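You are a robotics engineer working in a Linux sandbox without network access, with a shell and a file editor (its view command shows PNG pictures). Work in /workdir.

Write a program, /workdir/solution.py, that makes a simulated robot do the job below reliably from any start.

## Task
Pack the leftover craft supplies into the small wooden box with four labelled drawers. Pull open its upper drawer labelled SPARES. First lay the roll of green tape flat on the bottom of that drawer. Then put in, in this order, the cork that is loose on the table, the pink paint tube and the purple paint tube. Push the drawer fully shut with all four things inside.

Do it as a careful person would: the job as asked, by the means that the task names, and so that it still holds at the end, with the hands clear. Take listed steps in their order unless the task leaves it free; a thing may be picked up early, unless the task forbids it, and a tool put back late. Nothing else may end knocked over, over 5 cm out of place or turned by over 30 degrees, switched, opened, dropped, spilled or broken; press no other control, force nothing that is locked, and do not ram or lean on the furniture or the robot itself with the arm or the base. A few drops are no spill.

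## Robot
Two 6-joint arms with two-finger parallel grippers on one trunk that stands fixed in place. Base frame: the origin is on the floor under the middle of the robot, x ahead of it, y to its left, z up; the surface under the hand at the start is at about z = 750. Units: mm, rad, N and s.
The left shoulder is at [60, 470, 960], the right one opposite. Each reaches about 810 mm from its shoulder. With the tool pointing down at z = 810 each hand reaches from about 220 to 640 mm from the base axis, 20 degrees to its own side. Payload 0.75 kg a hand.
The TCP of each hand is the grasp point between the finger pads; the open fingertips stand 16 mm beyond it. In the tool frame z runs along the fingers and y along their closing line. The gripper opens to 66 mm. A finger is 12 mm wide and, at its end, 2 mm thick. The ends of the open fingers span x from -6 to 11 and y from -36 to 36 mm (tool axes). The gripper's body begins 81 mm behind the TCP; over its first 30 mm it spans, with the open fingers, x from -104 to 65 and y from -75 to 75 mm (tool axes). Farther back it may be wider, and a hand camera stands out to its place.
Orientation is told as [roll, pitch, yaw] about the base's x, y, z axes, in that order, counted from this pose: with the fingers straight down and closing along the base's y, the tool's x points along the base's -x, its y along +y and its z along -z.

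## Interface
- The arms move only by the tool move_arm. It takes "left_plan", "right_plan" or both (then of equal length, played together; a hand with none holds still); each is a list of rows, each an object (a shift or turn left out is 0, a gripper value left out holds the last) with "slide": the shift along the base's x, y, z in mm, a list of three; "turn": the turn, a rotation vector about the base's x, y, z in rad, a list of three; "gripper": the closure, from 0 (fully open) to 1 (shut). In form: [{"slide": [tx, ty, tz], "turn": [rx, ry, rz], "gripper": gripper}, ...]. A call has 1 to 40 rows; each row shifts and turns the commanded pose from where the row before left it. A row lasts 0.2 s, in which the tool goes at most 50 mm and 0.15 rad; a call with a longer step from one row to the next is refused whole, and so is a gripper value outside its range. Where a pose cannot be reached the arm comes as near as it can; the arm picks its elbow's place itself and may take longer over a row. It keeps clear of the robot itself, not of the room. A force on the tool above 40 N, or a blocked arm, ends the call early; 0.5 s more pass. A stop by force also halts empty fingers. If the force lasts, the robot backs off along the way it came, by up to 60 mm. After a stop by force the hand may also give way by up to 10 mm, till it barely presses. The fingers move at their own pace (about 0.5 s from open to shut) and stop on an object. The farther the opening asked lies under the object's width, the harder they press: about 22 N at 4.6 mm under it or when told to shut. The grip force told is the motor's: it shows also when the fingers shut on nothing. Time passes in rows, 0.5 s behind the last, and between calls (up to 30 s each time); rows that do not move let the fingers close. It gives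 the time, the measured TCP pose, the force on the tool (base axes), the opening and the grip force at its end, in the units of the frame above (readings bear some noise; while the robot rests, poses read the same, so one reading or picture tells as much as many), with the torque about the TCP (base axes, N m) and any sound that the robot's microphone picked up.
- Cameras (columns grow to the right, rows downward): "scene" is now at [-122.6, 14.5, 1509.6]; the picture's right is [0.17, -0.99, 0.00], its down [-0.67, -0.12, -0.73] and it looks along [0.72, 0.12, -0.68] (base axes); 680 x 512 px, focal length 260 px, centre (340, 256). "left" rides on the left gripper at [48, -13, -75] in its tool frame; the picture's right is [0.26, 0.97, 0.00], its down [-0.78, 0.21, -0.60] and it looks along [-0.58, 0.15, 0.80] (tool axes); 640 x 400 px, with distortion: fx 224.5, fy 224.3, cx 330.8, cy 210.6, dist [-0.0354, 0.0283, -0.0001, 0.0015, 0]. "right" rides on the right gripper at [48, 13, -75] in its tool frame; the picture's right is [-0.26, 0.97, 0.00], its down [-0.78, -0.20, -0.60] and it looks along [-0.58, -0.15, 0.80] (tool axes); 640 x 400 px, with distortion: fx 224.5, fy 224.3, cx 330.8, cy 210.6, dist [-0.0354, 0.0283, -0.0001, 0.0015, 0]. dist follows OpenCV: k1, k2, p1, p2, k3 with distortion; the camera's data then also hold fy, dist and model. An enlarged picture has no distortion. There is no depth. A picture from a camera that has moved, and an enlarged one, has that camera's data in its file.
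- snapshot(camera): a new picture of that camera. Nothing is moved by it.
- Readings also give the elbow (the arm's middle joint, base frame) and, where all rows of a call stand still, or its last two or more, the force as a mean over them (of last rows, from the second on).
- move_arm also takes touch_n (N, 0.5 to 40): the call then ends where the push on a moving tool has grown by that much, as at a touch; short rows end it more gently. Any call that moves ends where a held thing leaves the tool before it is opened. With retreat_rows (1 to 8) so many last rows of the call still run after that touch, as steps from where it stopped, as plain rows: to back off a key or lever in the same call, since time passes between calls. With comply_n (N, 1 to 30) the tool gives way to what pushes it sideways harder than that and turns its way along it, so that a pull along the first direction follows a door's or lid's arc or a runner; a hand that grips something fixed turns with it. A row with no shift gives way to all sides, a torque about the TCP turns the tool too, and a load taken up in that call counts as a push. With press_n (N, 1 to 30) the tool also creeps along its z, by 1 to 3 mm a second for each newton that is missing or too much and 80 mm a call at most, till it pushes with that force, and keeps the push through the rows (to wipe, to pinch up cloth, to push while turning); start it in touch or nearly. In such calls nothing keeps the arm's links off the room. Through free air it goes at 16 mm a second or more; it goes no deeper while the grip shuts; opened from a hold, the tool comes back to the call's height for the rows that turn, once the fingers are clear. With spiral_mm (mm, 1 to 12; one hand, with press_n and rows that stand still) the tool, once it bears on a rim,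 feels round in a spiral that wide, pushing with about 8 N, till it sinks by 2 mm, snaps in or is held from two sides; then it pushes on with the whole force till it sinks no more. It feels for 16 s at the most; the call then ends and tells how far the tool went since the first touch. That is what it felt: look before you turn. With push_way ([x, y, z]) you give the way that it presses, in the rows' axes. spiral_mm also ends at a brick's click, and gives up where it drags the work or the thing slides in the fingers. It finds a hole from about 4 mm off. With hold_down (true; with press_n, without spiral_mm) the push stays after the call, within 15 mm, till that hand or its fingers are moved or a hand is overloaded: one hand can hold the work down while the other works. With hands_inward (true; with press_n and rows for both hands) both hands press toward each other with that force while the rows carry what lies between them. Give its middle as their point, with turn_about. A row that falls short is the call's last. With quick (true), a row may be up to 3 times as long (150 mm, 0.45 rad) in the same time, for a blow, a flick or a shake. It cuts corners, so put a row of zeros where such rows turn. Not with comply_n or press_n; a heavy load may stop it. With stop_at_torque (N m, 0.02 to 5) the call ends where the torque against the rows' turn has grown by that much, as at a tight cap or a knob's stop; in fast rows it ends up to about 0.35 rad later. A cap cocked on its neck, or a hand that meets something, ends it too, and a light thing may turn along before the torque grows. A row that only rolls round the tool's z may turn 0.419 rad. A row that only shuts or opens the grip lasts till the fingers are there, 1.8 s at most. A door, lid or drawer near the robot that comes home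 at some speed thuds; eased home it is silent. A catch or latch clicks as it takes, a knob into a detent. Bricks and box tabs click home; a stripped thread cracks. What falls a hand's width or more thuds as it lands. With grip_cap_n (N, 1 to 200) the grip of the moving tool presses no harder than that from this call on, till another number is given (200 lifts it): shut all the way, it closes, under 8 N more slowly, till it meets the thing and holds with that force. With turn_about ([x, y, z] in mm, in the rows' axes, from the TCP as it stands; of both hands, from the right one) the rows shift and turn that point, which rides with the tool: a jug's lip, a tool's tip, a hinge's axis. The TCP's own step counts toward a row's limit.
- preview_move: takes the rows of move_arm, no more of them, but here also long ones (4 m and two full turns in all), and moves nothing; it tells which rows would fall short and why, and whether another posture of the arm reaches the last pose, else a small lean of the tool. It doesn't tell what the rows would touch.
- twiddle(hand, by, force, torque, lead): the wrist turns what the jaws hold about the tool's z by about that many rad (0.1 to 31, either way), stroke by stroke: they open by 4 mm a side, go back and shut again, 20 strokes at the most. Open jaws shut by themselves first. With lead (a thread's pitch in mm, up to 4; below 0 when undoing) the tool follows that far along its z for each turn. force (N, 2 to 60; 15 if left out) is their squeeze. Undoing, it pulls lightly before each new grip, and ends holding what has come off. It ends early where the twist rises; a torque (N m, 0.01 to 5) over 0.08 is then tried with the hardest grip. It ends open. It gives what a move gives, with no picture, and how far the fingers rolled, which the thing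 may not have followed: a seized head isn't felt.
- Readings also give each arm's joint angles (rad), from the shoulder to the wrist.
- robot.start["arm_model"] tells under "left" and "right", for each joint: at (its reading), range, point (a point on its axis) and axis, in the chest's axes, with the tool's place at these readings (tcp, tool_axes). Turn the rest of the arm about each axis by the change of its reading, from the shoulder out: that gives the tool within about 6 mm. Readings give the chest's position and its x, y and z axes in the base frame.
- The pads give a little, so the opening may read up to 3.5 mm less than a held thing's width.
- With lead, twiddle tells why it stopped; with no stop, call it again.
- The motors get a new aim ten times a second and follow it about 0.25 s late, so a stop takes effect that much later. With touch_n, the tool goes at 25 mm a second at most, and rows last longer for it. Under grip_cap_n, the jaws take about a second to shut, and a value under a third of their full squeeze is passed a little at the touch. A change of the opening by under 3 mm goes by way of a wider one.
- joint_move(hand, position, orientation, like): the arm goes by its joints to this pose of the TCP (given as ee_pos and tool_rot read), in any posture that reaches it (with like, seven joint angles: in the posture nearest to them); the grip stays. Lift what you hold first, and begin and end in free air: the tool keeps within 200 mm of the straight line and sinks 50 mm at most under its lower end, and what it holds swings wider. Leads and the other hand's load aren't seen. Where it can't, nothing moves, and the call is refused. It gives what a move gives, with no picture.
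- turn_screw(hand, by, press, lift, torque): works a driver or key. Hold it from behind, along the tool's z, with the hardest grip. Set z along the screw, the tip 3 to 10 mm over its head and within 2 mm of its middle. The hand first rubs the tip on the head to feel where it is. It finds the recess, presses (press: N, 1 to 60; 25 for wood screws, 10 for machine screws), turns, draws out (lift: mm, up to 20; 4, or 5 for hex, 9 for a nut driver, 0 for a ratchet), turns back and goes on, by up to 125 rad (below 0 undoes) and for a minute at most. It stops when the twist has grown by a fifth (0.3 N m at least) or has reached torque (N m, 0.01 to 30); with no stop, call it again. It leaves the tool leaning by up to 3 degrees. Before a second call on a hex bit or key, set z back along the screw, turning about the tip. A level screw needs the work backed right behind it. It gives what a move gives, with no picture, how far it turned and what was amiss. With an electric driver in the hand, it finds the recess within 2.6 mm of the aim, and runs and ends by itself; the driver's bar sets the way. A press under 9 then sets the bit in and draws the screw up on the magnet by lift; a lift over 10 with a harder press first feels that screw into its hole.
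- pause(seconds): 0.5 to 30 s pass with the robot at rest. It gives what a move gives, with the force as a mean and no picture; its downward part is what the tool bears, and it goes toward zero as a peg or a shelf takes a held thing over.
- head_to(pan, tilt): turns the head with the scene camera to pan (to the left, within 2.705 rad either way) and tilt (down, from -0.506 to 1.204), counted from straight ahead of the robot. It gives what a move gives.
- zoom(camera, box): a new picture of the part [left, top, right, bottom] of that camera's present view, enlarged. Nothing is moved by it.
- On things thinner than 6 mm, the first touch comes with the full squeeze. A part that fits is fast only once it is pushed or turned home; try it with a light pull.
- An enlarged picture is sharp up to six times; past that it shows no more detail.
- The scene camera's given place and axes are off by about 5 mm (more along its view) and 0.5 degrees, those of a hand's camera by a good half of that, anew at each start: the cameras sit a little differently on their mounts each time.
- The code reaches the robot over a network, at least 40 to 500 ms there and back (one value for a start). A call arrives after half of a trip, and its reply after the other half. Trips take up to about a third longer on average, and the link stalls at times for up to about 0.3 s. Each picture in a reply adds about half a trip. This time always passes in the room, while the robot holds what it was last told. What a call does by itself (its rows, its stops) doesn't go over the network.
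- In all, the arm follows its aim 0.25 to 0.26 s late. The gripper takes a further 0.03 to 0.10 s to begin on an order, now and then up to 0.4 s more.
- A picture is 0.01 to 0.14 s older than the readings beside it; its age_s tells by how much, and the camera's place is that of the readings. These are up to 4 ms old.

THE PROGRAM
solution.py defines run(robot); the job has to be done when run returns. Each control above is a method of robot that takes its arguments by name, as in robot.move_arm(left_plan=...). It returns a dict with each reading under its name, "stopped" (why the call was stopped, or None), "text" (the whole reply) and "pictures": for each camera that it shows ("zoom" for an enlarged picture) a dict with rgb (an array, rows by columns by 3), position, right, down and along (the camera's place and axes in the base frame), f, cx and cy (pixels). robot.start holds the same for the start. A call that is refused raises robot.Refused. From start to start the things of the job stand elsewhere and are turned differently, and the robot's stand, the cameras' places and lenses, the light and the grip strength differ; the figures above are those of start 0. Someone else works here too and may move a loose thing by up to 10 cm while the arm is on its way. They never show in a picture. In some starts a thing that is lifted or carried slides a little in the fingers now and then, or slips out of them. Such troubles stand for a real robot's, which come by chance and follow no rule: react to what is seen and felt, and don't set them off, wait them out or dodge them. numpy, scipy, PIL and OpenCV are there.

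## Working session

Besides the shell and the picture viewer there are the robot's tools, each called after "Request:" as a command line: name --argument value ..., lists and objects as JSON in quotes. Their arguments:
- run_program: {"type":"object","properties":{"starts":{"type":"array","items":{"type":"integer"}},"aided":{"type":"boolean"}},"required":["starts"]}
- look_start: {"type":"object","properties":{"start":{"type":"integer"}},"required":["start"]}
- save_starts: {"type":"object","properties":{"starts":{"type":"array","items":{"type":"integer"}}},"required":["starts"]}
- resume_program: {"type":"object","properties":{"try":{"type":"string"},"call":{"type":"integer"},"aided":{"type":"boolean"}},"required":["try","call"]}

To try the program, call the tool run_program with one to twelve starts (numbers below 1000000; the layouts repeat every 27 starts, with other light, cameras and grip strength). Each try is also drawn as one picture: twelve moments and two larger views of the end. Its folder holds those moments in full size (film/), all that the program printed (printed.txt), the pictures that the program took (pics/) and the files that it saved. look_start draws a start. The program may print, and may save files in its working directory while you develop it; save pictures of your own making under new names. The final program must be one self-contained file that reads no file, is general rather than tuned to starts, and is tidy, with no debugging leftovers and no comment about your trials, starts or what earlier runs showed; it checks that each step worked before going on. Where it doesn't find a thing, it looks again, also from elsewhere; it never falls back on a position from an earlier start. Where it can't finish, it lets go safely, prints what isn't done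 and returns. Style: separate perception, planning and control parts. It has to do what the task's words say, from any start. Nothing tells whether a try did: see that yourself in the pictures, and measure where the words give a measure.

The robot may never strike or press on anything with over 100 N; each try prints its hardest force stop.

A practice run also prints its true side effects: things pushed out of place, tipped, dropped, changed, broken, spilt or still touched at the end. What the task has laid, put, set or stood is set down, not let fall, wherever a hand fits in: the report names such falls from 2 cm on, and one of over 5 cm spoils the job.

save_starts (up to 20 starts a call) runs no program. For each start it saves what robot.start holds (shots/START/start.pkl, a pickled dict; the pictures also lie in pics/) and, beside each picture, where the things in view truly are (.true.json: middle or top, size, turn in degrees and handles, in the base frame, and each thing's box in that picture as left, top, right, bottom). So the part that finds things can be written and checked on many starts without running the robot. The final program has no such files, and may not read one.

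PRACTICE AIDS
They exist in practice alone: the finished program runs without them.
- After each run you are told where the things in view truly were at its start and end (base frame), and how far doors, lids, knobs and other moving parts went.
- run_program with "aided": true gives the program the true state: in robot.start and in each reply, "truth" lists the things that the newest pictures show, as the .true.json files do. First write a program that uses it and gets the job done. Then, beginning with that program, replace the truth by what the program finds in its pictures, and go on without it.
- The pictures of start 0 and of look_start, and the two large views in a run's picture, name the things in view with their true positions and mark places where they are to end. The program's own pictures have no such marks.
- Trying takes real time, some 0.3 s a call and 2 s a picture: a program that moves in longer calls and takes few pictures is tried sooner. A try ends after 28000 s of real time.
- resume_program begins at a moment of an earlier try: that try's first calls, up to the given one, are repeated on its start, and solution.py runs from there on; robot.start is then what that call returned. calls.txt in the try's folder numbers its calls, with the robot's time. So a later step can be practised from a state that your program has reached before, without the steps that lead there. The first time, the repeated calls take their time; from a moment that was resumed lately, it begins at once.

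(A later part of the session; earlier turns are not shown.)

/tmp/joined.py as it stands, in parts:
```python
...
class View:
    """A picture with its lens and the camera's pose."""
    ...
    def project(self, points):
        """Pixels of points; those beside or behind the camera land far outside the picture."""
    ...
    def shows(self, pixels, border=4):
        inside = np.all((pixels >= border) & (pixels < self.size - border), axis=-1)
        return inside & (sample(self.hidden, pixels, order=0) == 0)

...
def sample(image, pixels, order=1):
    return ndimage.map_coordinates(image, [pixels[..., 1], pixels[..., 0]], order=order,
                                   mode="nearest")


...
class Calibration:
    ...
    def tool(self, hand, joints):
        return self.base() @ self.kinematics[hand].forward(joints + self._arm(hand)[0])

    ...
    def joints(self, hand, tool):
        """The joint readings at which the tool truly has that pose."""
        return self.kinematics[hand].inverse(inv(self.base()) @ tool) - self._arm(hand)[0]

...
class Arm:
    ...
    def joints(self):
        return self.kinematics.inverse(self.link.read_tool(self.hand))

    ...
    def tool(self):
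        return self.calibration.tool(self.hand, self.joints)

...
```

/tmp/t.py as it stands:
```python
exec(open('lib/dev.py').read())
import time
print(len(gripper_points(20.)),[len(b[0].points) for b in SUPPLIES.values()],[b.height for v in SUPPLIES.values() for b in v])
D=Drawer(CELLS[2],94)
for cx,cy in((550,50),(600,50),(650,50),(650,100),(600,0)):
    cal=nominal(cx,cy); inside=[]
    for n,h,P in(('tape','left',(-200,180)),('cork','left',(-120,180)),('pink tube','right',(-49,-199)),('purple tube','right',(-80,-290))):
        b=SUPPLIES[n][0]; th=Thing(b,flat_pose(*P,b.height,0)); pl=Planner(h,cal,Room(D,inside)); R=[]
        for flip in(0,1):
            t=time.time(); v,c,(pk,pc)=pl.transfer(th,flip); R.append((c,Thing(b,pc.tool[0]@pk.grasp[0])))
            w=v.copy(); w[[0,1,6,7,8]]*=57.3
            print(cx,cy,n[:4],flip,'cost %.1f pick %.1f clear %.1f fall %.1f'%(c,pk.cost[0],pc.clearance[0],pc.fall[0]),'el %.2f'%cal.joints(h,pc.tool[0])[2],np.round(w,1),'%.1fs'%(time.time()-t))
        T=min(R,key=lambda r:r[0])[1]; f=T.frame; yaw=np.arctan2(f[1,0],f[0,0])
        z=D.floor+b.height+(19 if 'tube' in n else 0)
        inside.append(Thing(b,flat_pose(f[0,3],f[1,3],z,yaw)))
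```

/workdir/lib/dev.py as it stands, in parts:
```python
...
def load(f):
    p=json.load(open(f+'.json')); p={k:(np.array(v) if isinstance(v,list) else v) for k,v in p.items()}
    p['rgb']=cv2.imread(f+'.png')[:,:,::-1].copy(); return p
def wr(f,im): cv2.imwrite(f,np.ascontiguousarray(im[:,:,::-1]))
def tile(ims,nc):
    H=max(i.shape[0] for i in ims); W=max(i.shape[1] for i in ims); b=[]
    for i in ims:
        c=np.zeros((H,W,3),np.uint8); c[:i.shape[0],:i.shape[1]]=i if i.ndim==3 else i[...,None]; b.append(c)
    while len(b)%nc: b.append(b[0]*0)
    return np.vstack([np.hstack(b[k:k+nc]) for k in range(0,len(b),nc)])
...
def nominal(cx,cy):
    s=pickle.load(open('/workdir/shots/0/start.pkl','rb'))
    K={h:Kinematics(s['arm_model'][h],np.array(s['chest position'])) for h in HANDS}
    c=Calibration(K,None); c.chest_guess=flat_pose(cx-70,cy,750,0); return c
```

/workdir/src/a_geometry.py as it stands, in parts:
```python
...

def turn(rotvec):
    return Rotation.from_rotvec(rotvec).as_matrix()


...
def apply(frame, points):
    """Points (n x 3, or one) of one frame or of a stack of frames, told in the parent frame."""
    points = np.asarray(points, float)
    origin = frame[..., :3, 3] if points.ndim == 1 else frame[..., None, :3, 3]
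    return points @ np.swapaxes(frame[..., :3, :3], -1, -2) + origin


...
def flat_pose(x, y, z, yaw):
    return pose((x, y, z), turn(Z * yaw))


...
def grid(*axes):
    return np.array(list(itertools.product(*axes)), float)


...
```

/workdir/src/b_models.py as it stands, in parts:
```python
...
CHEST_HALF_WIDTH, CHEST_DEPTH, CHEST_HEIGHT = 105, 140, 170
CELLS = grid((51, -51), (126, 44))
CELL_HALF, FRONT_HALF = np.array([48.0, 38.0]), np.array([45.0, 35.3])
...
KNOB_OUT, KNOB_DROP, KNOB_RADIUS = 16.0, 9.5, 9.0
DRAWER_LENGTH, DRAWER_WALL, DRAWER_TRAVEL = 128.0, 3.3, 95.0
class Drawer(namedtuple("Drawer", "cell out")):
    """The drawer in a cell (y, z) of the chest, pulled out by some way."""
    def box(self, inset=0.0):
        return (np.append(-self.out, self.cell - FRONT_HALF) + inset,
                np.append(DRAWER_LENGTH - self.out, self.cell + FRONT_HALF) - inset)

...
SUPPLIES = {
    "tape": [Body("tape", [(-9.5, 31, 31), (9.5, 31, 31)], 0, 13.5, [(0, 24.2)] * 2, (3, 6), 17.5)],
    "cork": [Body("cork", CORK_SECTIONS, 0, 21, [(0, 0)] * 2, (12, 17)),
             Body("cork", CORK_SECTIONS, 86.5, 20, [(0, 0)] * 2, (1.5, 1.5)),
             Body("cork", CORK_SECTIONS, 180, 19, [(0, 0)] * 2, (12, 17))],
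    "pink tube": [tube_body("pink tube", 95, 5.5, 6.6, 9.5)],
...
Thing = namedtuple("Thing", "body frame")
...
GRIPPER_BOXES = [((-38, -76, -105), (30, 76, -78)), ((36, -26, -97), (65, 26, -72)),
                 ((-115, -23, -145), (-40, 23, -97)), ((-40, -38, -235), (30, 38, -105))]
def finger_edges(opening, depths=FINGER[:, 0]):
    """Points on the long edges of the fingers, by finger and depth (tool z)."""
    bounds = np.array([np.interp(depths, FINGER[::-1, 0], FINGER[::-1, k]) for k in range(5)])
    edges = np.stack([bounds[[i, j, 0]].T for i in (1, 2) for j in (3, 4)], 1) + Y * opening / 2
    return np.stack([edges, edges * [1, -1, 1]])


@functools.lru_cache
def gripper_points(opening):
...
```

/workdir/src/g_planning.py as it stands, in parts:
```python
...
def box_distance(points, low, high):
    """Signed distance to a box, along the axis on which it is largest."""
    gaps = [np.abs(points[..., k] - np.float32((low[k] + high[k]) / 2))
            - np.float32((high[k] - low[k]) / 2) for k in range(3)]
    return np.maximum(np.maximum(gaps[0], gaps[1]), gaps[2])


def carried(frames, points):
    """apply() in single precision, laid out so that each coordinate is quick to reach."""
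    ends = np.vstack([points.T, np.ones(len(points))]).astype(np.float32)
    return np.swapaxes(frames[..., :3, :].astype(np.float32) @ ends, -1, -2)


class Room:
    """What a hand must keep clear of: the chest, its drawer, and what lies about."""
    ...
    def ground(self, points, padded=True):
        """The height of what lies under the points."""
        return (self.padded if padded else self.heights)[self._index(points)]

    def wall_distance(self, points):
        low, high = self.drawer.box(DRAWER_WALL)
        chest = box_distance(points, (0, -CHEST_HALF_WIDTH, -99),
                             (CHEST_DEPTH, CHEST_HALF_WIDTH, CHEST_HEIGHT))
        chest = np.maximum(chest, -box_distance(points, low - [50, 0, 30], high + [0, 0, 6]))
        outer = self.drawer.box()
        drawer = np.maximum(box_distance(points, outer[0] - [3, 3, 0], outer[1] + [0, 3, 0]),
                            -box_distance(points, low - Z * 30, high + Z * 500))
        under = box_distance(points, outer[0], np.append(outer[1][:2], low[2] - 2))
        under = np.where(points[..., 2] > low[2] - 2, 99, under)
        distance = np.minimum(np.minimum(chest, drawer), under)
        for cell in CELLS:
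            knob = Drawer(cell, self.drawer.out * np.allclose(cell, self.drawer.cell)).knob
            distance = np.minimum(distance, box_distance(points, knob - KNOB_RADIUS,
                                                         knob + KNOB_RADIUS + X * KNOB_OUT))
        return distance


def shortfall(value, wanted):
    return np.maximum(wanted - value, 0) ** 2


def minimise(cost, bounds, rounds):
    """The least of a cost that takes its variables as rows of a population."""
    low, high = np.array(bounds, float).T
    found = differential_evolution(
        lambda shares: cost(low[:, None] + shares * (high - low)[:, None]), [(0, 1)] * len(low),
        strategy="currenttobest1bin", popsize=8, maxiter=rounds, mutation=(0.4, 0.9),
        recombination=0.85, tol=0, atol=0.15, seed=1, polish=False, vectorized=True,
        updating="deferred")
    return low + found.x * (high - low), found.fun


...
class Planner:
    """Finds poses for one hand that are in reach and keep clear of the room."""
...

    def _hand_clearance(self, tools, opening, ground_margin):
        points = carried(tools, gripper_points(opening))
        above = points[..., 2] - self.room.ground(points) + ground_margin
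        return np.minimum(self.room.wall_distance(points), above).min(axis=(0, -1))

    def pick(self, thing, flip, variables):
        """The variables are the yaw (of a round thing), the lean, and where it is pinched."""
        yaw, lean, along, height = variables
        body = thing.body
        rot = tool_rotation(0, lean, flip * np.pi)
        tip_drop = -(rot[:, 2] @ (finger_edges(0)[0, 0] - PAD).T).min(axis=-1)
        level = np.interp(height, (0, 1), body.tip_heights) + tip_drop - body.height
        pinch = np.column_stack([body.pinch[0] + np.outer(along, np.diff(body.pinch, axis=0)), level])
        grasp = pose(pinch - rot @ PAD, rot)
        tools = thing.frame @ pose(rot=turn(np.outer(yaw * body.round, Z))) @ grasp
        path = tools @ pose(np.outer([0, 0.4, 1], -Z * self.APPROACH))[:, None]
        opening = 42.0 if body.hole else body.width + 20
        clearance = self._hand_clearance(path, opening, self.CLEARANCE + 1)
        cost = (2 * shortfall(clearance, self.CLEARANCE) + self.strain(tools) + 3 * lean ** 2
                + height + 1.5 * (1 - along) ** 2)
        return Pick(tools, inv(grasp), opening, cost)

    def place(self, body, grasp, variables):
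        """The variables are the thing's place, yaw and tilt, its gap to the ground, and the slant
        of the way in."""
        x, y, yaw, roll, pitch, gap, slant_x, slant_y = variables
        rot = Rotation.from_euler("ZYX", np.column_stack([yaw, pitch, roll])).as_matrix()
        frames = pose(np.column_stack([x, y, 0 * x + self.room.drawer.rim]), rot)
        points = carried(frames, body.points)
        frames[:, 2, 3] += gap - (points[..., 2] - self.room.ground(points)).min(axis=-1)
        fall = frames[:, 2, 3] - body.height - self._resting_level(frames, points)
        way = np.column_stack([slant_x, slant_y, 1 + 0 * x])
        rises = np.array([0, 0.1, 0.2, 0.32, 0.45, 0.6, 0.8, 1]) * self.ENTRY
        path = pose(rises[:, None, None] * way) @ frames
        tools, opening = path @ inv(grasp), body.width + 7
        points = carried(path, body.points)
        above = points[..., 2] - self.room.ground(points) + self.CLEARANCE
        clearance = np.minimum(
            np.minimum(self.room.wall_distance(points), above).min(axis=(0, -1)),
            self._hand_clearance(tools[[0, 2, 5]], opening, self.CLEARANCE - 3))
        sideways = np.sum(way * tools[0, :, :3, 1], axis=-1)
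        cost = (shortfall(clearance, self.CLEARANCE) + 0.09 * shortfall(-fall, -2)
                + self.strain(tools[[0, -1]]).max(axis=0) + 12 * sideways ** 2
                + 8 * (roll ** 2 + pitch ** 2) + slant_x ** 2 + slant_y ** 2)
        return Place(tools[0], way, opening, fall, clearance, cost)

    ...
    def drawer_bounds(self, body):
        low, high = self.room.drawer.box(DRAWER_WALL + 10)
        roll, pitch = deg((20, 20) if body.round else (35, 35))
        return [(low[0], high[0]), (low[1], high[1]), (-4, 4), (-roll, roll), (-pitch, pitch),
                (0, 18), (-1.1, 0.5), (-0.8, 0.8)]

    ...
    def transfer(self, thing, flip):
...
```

```bash
cd /workdir; python3 - <<'E'
s=open('/workdir/src/a_geometry.py').read()
s=s.replace("""def turn(rotvec):
    return Rotation.from_rotvec(rotvec).as_matrix()
""","""def turn(vector):
    flat = Rotation.from_rotvec(np.reshape(vector, (-1, 3))).as_matrix()
    return flat.reshape(np.shape(vector) + (3,))
""")
open('/workdir/src/a_geometry.py','w').write(s)
E
python3 /tmp/t.py 2>&1 | tail -42
```

```text
370 [96, 40, 96, 96] [np.float64(9.5), np.float64(16.0), np.float64(9.703265710556265), np.float64(16.0), np.float64(4.986970724133655), np.float64(5.864172398398728)]
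550 50 tape 0 cost 6.2 pick 1.3 clear 5.4 fall 5.1 el 0.84 [-75.2 -11.8   0.7   1.  -17.7 -56.2  92.1  -3.9  -0.7   3.   -0.4   0.1] 1.5s
550 50 tape 1 cost 3.4 pick 0.8 clear 6.5 fall 4.7 el 0.83 [226.9 -20.5   0.5   0.  -21.6 -54.3  89.9   0.5  -5.4   1.8  -0.3   0.1] 1.5s
550 50 cork 0 cost 0.3 pick 0.1 clear 7.7 fall 1.4 el 0.92 [ 90.6   9.7   0.9   0.  -45.4 -44.9 -89.2   3.   -4.6   0.7  -0.1   0.3] 1.5s
550 50 cork 1 cost 0.2 pick 0.1 clear 7.6 fall 1.5 el 0.91 [ 41.2  -9.9   1.    0.  -43.9 -42.5  94.3  -3.2   3.3   0.9  -0.1   0.2] 1.4s
550 50 pink 0 cost 1.8 pick 0.5 clear 6.8 fall 2.0 el 0.87 [-191.4   13.7    0.6    0.   -37.2  -44.9  -33.    15.1   16.4    1.2   -0.3   -0.1] 1.3s
550 50 pink 1 cost 3.2 pick 1.3 clear 6.8 fall 4.4 el 0.90 [-166.3   37.     0.9    0.   -36.5  -41.    20.7    4.5   21.7    0.8   -0.3   -0.2] 1.6s
550 50 purp 0 cost 2.4 pick 0.4 clear 6.2 fall 3.3 el 0.90 [132.8  14.6   0.7   0.  -37.3 -48.3 -37.   15.1  14.7   2.   -0.3  -0.1] 1.5s
550 50 purp 1 cost 8.1 pick 1.9 clear 5.6 fall 6.9 el 0.92 [ -67.7  -37.9    0.7    0.3  -34.2  -41.5 -175.9  -15.5  -23.     3.9   -0.5   -0.2] 1.4s
600 50 tape 0 cost 9.6 pick 1.5 clear 6.0 fall 9.8 el 0.92 [ -7.6  22.1   0.5   0.6 -43.8 -54.2 -77.4  19.3   2.2   0.1  -0.1   0.1] 1.3s
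600 50 tape 1 cost 16.6 pick 1.2 clear 4.0 fall 9.4 el 0.85 [  59.4  -23.8    0.6    0.4  -31.7  -46.7 -188.9   14.6   -1.6    1.9   -0.4    0. ] 1.3s
600 50 cork 0 cost 2.8 pick 1.2 clear 6.6 fall 3.9 el 0.84 [ 65.9  23.    0.5   0.4 -25.  -61.8  10.9 -18.    0.5   2.   -0.2   0.3] 1.0s
600 50 cork 1 cost 0.9 pick 0.4 clear 6.9 fall 3.0 el 0.85 [169.6 -15.8   0.9   0.1 -33.7 -44.1  97.2 -10.3   4.1   1.7  -0.2   0.3] 0.9s
600 50 pink 0 cost 2.4 pick 1.7 clear 6.9 fall 1.1 el 0.85 [-31.7  40.8   0.7   0.  -28.6 -39.7  17.1   1.2  13.3   0.6  -0.5  -0.1] 1.1s
600 50 pink 1 cost 15.6 pick 1.4 clear 4.3 fall 7.3 el 1.04 [ 137.8    9.1    0.3    0.6  -40.7  -46.4 -214.   -27.2   29.3    0.5    0.    -0.3] 1.2s
600 50 purp 0 cost 4.5 pick 1.3 clear 6.6 fall 3.5 el 0.85 [-126.3   18.2    0.2    0.1  -29.3  -49.9  -38.5   24.6   21.4    2.    -0.5   -0. ] 1.3s
600 50 purp 1 cost 4.5 pick 1.4 clear 6.9 fall 4.7 el 0.86 [-150.    36.2    0.7    0.1  -31.7  -44.1   -6.2   19.4   20.8    0.4   -0.6   -0.1] 1.2s
650 50 tape 0 cost 26.7 pick 1.9 clear 4.1 fall 11.9 el 0.77 [-151.5   25.7    0.5    0.8  -42.9  -57.   -75.3   19.4   -1.7    2.2   -0.2    0.2] 1.2s
650 50 tape 1 cost 26.8 pick 1.7 clear 3.2 fall 11.1 el 0.83 [-83.3 -28.    0.8   0.9 -33.5 -53.3 170.2  18.9   3.5   1.5  -0.4   0.1] 1.1s
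650 50 cork 0 cost 5.4 pick 1.3 clear 6.4 fall 7.9 el 0.86 [ 59.   25.6   0.8   0.7 -29.3 -69.2 -55.2   1.8 -13.    6.4  -0.3   0.3] 1.0s
650 50 cork 1 cost 4.3 pick 2.0 clear 6.5 fall 5.4 el 0.83 [-117.   -35.1    0.8    0.8  -27.2  -53.9  106.2  -10.2    0.1    4.6   -0.3    0.3] 1.0s
650 50 pink 0 cost 7.1 pick 4.0 clear 6.2 fall 4.9 el 0.84 [ 33.4  53.    0.    0.  -28.8 -46.5   6.8   9.9  19.9   1.4  -0.5  -0.2] 1.1s
650 50 pink 1 cost 9.9 pick 3.1 clear 6.2 fall 6.8 el 0.84 [-153.3   43.3    0.     0.1  -26.3  -45.3    5.7   27.    23.9    1.4   -0.7   -0.4] 1.1s
650 50 purp 0 cost 9.6 pick 4.1 clear 6.3 fall 7.4 el 0.82 [109.7  51.8   0.1   0.5 -28.6 -47.8   4.   11.6  18.7   2.8  -0.7  -0.2] 1.2s
650 50 purp 1 cost 42.8 pick 9.7 clear 1.5 fall 6.3 el 0.91 [ -19.2  -28.8    0.5    0.7  -44.   -46.2 -141.     0.2   10.2    2.8    0.    -0.3] 1.2s
650 100 tape 0 cost 13.2 pick 1.3 clear 4.8 fall 9.3 el 0.85 [ 79.5 -22.5   0.8   0.8 -35.2 -48.5 172.8  17.8  -4.9   0.   -0.3   0. ] 1.1s
650 100 tape 1 cost 12.0 pick 1.1 clear 4.7 fall 8.2 el 0.89 [158.3 -15.1   0.9   0.9 -38.3 -46.4 173.9  14.5   6.3   0.2  -0.3  -0. ] 1.1s
650 100 cork 0 cost 1.0 pick 0.5 clear 6.9 fall 3.2 el 0.84 [-139.5   17.     0.8    0.2  -55.   -61.5   -4.8   -9.2   -2.8    2.    -0.3    0.2] 0.9s
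650 100 cork 1 cost 1.0 pick 0.3 clear 6.7 fall 3.7 el 0.88 [134.  -16.6   0.9   0.  -31.7 -63.  126.3  -2.8  10.6   2.5  -0.2   0.2] 0.9s
650 100 pink 0 cost 42.0 pick 3.6 clear 3.9 fall 18.9 el 0.82 [ 37.9  57.2   0.6   0.4 -35.4 -57.6  38.3 -11.3  17.1  15.9  -0.8  -0.3] 1.1s
650 100 pink 1 cost 78.5 pick 1.8 clear -1.5 fall 7.1 el 0.85 [ 69.   39.    0.7   0.3 -35.4 -58.1  13.2  16.3   3.    6.4  -0.5  -0.1] 1.2s
650 100 purp 0 cost 65.3 pick 4.2 clear 0.8 fall 16.5 el 0.80 [-133.3   56.3    0.5    0.9  -43.4  -57.4   25.1   -1.7   16.2   11.5   -0.5   -0.4] 1.2s
650 100 purp 1 cost 72.2 pick 3.0 clear -1.3 fall 2.5 el 1.05 [-196.3   31.8    0.     0.6  -66.6  -79.9   91.8  -10.1   -3.9    1.6   -0.2   -0.6] 1.2s
600 0 tape 0 cost 34.3 pick 3.0 clear 2.7 fall 11.2 el 0.79 [ 98.6  29.7   0.5   0.7 -46.4 -58.5 -78.3  18.5   0.4   1.8  -0.2   0.2] 1.2s
600 0 tape 1 cost 93.3 pick 1.5 clear -2.5 fall 4.7 el 0.85 [104.   36.2   1.    0.3 -27.5 -56.1 -37.5   4.    2.5   2.2  -0.6   0.3] 1.2s
600 0 cork 0 cost 5.3 pick 2.0 clear 6.3 fall 7.1 el 0.84 [ 88.5 -30.8   0.6   0.9 -29.1 -57.6 102.8  -7.5   4.8   5.9  -0.2   0.4] 1.1s
600 0 cork 1 cost 2.8 pick 1.6 clear 6.6 fall 3.8 el 0.84 [177.9 -27.1   0.9   0.9 -25.  -54.6 101.1 -14.    6.8   2.1  -0.3   0.2] 1.1s
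600 0 pink 0 cost 1.9 pick 1.0 clear 6.9 fall 1.4 el 0.88 [-125.5   31.1    0.8    0.1  -22.5  -48.    15.    -0.5   13.5    0.8   -0.6   -0.2] 1.0s
600 0 pink 1 cost 1.8 pick 0.4 clear 7.2 fall 3.2 el 0.86 [-51.   16.8   0.7   0.  -26.4 -50.2 -24.2  12.3  11.2   1.1  -0.7   0.2] 1.1s
600 0 purp 0 cost 2.0 pick 1.1 clear 7.2 fall 2.3 el 0.86 [ 23.1  32.3   0.8   0.1 -24.7 -45.9  12.    1.4  15.2   0.4  -0.6  -0.1] 1.1s
600 0 purp 1 cost 1.9 pick 1.0 clear 7.0 fall 1.3 el 0.86 [184.6  30.6   0.8   0.  -24.5 -44.9   8.6   0.6  14.2   0.1  -0.6  -0.1] 1.2s
```

```bash
cd /workdir; sed -i 's/deg((20, 20) if body.round else (35, 35))/deg((28, 20) if body.round else (55, 35))/' src/g_planning.py; cat > /tmp/t.py <<'E'
exec(open('lib/dev.py').read())
import time
D=Drawer(CELLS[2],94)
S=lambda n,x,y,z,yaw=0:Thing(SUPPLIES[n][0],flat_pose(x,y,D.floor+SUPPLIES[n][0].height+z,yaw))
cases=[((650,50),'tape','left',(-200,180),[]),((600,0),'tape','left',(-200,180),[]),((650,100),'purple tube','right',(-80,-290),[S('tape',-38,-48,0),S('cork',-38,-48,0)]),((650,50),'purple tube','right',(-80,-290),[S('tape',-40,-55,0),S('cork',-40,-55,0)])]
def mk(strategy,pop,rounds,mut,cr,seed):
    def minimise(cost,bounds,_):
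        low, high = np.array(bounds, float).T
        f=differential_evolution(lambda s: cost(low[:, None] + s * (high - low)[:, None]), [(0, 1)] * len(low),strategy=strategy,popsize=pop,maxiter=rounds,mutation=mut,recombination=cr,tol=0,atol=.15,seed=seed,polish=False,vectorized=True,updating='deferred')
        return low + f.x * (high - low), f.fun
    return minimise
for (cx,cy),n,h,P,inside in cases:
    cal=nominal(cx,cy); b=SUPPLIES[n][0]; th=Thing(b,flat_pose(*P,b.height,0)); pl=Planner(h,cal,Room(D,inside)); best=(1e9,)
    for cfg in(('currenttobest1bin',8,90,(.4,.9),.85),('best1bin',8,90,(.5,1),.9),('randtobest1bin',8,90,(.4,.9),.9),('currenttobest1bin',4,100,(.4,.9),.95)):
        R=[];t=time.time()
        for seed in range(4):
            for flip in(0,1):
                minimise=mk(*cfg,seed); v,c,(pk,pc)=pl.transfer(th,flip); R.append(c)
                if c<best[0]: best=(c,flip,v,pk,pc)
        print(cfg[:3],np.round(R),'%.1fs'%((time.time()-t)/8))
    c,flip,v,pk,pc=best; w=v.copy(); w[[0,1,6,7,8]]*=57.3
    print(cx,cy,n[:4],flip,'cost %.1f pick %.1f clear %.1f fall %.1f'%(c,pk.cost[0],pc.clearance[0],pc.fall[0]),'el %.2f'%cal.joints(h,pc.tool[0])[2],np.round(w,1))
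E
python3 /tmp/t.py 2>&1 | tail -42
```

```text
('currenttobest1bin', 8, 90) [67. 19. 22. 36. 89. 39. 21. 26.] 1.7s
('best1bin', 8, 90) [87. 20. 90. 22. 26. 22. 70. 90.] 1.4s
('randtobest1bin', 8, 90) [81. 18. 87. 18. 95. 83. 19. 19.] 1.5s
('currenttobest1bin', 4, 100) [20. 89. 90. 64. 86. 91. 74. 80.] 0.9s
650 50 tape 1 cost 18.2 pick 1.6 clear 5.3 fall 12.4 el 0.82 [-103.9  -26.4    0.9    1.   -28.3  -49.2  183.3   25.3    2.4    0.1   -0.3    0. ]
('currenttobest1bin', 8, 90) [81. 79. 93. 26. 90. 32. 88. 90.] 1.5s
('best1bin', 8, 90) [31. 83. 83. 23. 88. 31. 77. 91.] 1.7s
('randtobest1bin', 8, 90) [21. 25. 83. 83. 88. 33. 22. 75.] 1.7s
('currenttobest1bin', 4, 100) [83. 85. 79. 83. 87. 89. 87. 82.] 0.9s
600 0 tape 0 cost 21.5 pick 1.5 clear 4.8 fall 13.1 el 0.81 [ 34.3  23.6   0.8   1.  -34.2 -56.5 -76.5  26.9  -3.8   0.1  -0.4   0.1]
('currenttobest1bin', 8, 90) [36. 23. 30. 76. 25. 39. 34. 76.] 1.7s
('best1bin', 8, 90) [31. 16. 70. 74. 36. 77. 32. 56.] 1.8s
('randtobest1bin', 8, 90) [29. 19. 69. 69. 29. 46. 28. 88.] 1.5s
('currenttobest1bin', 4, 100) [32. 44. 28. 16. 75. 80. 94. 92.] 0.8s
650 100 purp 1 cost 15.8 pick 1.5 clear 5.6 fall 10.2 el 0.82 [ 38.9  -9.1   0.    0.  -29.4 -49.2 -77.9  29.5  35.    0.1  -0.4   0.1]
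('currenttobest1bin', 8, 90) [11. 10. 36. 39. 10.  9. 15. 10.] 1.3s
('best1bin', 8, 90) [16.  9.  9.  4.  9. 12. 11.  4.] 1.2s
('randtobest1bin', 8, 90) [ 9. 13.  9. 14.  9. 10.  9.  9.] 1.1s
('currenttobest1bin', 4, 100) [ 9.  9.  9. 10.  9. 72. 28. 23.] 0.8s
650 50 purp 1 cost 3.9 pick 1.4 clear 6.5 fall 4.5 el 1.00 [-128.3  -17.1    0.2    0.1  -42.5  -50.2  220.9    1.8   26.3    0.1   -0.1    0. ]
```

```bash
cd /workdir; python3 - <<'E'
s=open('/workdir/src/g_planning.py').read()
a=s.index("    def wall_distance"); b=s.index("def shortfall")
s=s[:a]+'''    def wall_distance(self, points):
        """Distance from the chest, its knobs and the drawer, all taken as solid."""
        low, high = self.drawer.box()
        distance = np.minimum(box_distance(points, low, high), box_distance(points, *CHEST_BOX))
        for cell in CELLS:
            knob = Drawer(cell, self.drawer.out * np.allclose(cell, self.drawer.cell)).knob
            distance = np.minimum(distance, box_distance(points, knob - KNOB_RADIUS,
                                                         knob + KNOB_RADIUS + X * KNOB_OUT))
        return distance

    def entry_distance(self, points):
        """Distance from the walls for what may only be in the drawer or above it."""
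        low, high = self.drawer.box(DRAWER_WALL)
        over_rim = np.minimum(points[..., 2] - self.drawer.rim, box_distance(points, *CHEST_BOX))
        under_top = -box_distance(points, low - Z * 50, high + Z * 6)
        in_mouth = -box_distance(points, low - Z * 50, (0, high[1], 999))
        return np.maximum(over_rim, np.maximum(under_top, in_mouth))


'''+s[b:]
a=s.index("    def _hand_clearance"); b=s.index("    def pick(")
s=s[:a]+'''    def _clearance(self, frames, points, distance, ground_margin):
        """The least clearance along paths; the ground may come closer by a margin."""
        points = carried(frames, points)
        above = points[..., 2] - self.room.ground(points) + ground_margin
        return np.minimum(distance(points), above).min(axis=(0, -1))

'''+s[b:]
s=s.replace("clearance = self._hand_clearance(path, opening, self.CLEARANCE + 1)","""clearance = np.minimum(
            self._clearance(path, finger_points(opening), self.room.wall_distance, self.CLEARANCE + 1),
            self._clearance(path, HOUSING, self.room.wall_distance, 0))""")
a=s.index("        points = carried(path, body.points)"); b=s.index("        sideways =")
s=s[:a]+'''        clearance = np.min([
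            self._clearance(path, body.points, self.room.entry_distance, self.CLEARANCE),
            self._clearance(tools[[0, 1, 2, 4]], finger_points(opening), self.room.entry_distance,
                            self.CLEARANCE - 3),
            self._clearance(tools[[0, 3]], HOUSING, self.room.wall_distance, 0)], axis=0)
        headroom = self.room.drawer.rim - apply(frames, body.points)[..., 2].max(axis=-1)
'''+s[b:]
s=s.replace("+ 12 * sideways ** 2","+ 12 * sideways ** 2 + shortfall(headroom, 9) / 2")
open('/workdir/src/g_planning.py','w').write(s)
s=open('/workdir/src/b_models.py').read()
a=s.index("@functools.lru_cache")
s=s[:a]+'''def finger_points(opening):
    return finger_edges(opening, np.linspace(16, -78, 22)).reshape(-1, 3)


def edge_points(low, high, spacing):
    """Points on the edges of a box, but for those of its back."""
    lattice = grid(*[np.linspace(a, b, int((b - a) / spacing) + 2) for a, b in zip(low, high)])
    on_edge = np.sum((lattice == low) | (lattice == high), axis=1) >= 2
    return lattice[on_edge & (lattice[:, 2] > low[2])]


HOUSING = np.vstack([edge_points(*box, spacing) for box, spacing in zip(GRIPPER_BOXES, (8, 7, 9, 35))])

'''
s=s.replace("CELLS = grid","CHEST_BOX = ((0, -CHEST_HALF_WIDTH, -99), (CHEST_DEPTH, CHEST_HALF_WIDTH, CHEST_HEIGHT))\nCELLS = grid")
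open('/workdir/src/b_models.py','w').write(s)
E
sed -i '/^import functools/d' src/a_geometry.py; python3 /tmp/t.py 2>&1 | tail -22
```

```text
('currenttobest1bin', 8, 90) [30. 20. 19. 33. 21. 27. 27. 20.] 1.1s
('best1bin', 8, 90) [22. 20. 22. 20. 20. 19. 24. 21.] 1.2s
('randtobest1bin', 8, 90) [20. 18. 25. 34. 19. 18. 22. 18.] 1.1s
('currenttobest1bin', 4, 100) [23. 19. 22. 19. 89. 24. 25. 19.] 0.5s
650 50 tape 1 cost 18.2 pick 1.6 clear 5.3 fall 12.4 el 0.82 [   9.2  -25.4    0.9    1.   -28.2  -49.2 -176.2   25.4    3.1    0.    -0.5    0. ]
('currenttobest1bin', 8, 90) [21. 23. 22. 25. 22. 25. 31. 31.] 1.1s
('best1bin', 8, 90) [30. 23. 29. 24. 22. 25. 28. 27.] 1.3s
('randtobest1bin', 8, 90) [27. 43. 21. 23. 21. 23. 27. 27.] 1.3s
('currenttobest1bin', 4, 100) [30. 27. 26. 28. 35. 30. 27. 22.] 0.6s
600 0 tape 0 cost 21.3 pick 1.6 clear 4.7 fall 13.1 el 0.81 [-130.5   25.     0.9    1.   -34.3  -56.4  -75.7   26.8   -2.7    0.1   -0.4    0.1]
('currenttobest1bin', 8, 90) [76. 91. 49. 59. 66. 72. 46. 71.] 1.3s
('best1bin', 8, 90) [47. 72. 43. 65. 47. 95. 73. 59.] 1.3s
('randtobest1bin', 8, 90) [51. 64. 45. 69. 46. 99. 45. 61.] 1.1s
('currenttobest1bin', 4, 100) [46. 59. 45. 91. 48. 58. 46. 59.] 0.6s
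650 100 purp 0 cost 43.4 pick 1.1 clear 2.4 fall 16.0 el 0.81 [ -0.7  33.6   1.    0.  -38.7 -51.1  39.8  -4.7  -8.6  14.2  -0.5  -0.2]
('currenttobest1bin', 8, 90) [20. 71. 25. 36. 16. 38. 19. 31.] 1.0s
('best1bin', 8, 90) [17. 39. 18. 41. 20. 31. 43. 47.] 1.0s
('randtobest1bin', 8, 90) [31. 29. 18. 46. 16. 38. 16. 33.] 0.9s
('currenttobest1bin', 4, 100) [63. 38. 29. 47. 22. 34. 19. 46.] 0.6s
650 50 purp 0 cost 15.6 pick 3.7 clear 5.1 fall 10.5 el 0.83 [-97.4  53.2   0.2   0.  -20.7 -34.2  10.7   9.8  16.6   2.7  -0.6  -0.3]
```

```bash
cd /workdir; sed -i 's/shortfall(headroom, 9) \/ 2/shortfall(headroom, 4) \/ 2/; s/currenttobest1bin/randtobest1bin/; s/recombination=0.85/recombination=0.9/' src/g_planning.py; cat > /tmp/t.py <<'E'
exec(open('lib/dev.py').read())
L=pickle.load(open('runs/011_start1/log.pkl','rb')); L5=pickle.load(open('runs/009_start5/log.pkl','rb'))
def ch(rgb):
    l=np.log(cv2.GaussianBlur(rgb.astype(np.float32),(0,0),.8)+12); return l[...,0]-l[...,1],l[...,1]-l[...,2]
rows=[]
for rgb in (L[0]['pic']['rgb'],L[21]['pic']['rgb'],L[22]['pic']['rgb'],L[8]['pic']['rgb'],L5[14]['pic']['rgb'],L5[0]['pic']['rgb']):
    a,b=ch(rgb); g=lambda m,lo,hi:np.clip((m-lo)/(hi-lo)*255,0,255).astype(np.uint8)
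    rows+=[rgb[:400,:640],g(a,0,.7)[:400,:640],g(b,0,1)[:400,:640]]
wr('view/m.png',cv2.resize(tile(rows,3),None,fx=.8,fy=.8,interpolation=cv2.INTER_AREA))
for k in range(27):
    s=pickle.load(open(f'shots/{k}/start.pkl','rb')); o=[]
    for c in('scene','left','right'):
        v=View(s['pictures'][c]); P=np.c_[grid(np.arange(300,480,20),np.arange(-150,200,20)),np.full(9*18,750)]; px=v.project(P); ok=v.shows(px); a,b=ch(v.rgb)
        ok&=sample(v.light,px)>4.5
        if ok.sum()>10: o+=[np.median(sample(a,px)[ok]),np.median(sample(b,px)[ok]),np.median(sample(v.rgb[...,0],px)[ok])]
    print(k,np.array(o))
E
python3 /tmp/t.py 2>&1 | tail -28
```

```text
0 [  0.3    0.58 241.     0.31   0.57 221.     0.31   0.58 225.  ]
1 [  0.34   0.55 203.     0.31   0.52 197.     0.31   0.54 209.  ]
2 [  0.25   0.52 254.     0.32   0.58 254.     0.3    0.56 241.  ]
3 [  0.2    0.47 243.     0.15   0.48 255.     0.32   0.53 252.  ]
4 [  0.29   0.51 232.     0.22   0.48 235.     0.28   0.51 254.  ]
5 [  0.26   0.49 254.     0.28   0.51 229.     0.29   0.53 253.  ]
6 [  0.32   0.55 230.     0.34   0.57 245.     0.33   0.56 225.  ]
7 [  0.34   0.57 194.     0.26   0.55 189.     0.25   0.55 196.5 ]
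8 [  0.31   0.61 218.     0.3    0.57 229.5    0.31   0.57 235.  ]
9 [  0.28   0.51 238.     0.28   0.52 242.     0.25   0.53 218.  ]
10 [  0.26   0.51 255.     0.26   0.49 248.     0.28   0.55 253.  ]
11 [  0.33   0.53 206.     0.33   0.54 194.     0.33   0.54 195.  ]
12 [  0.21   0.45 248.     0.31   0.56 245.     0.31   0.56 252.  ]
13 [  0.3    0.53 173.     0.3    0.55 202.     0.31   0.55 191.  ]
14 [  0.26   0.49 247.5    0.21   0.47 251.     0.25   0.5  254.  ]
15 [  0.33   0.56 233.5    0.32   0.57 240.     0.38   0.59 233.  ]
16 [  0.33   0.56 213.     0.35   0.57 201.     0.33   0.56 233.  ]
17 [  0.34   0.57 191.     0.32   0.57 212.     0.35   0.58 170.  ]
18 [  0.32   0.55 221.     0.32   0.56 203.     0.31   0.55 221.  ]
19 [  0.17   0.48 255.     0.31   0.56 255.  ]
20 [  0.26   0.54 255.     0.31   0.62 206.  ]
21 [  0.25   0.51 225.     0.29   0.53 236.     0.3    0.54 233.  ]
22 [  0.32   0.55 186.     0.31   0.57 203.     0.26   0.51 165.5 ]
23 [  0.29   0.54 235.     0.34   0.59 224.     0.32   0.55 236.  ]
24 [  0.33   0.56 224.     0.32   0.58 162.     0.3    0.56 193.  ]
25 [  0.33   0.52 211.     0.29   0.53 169.     0.35   0.54 225.  ]
26 [  0.16   0.43 244.     0.22   0.48 202.     0.14   0.53 255.  ]
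```

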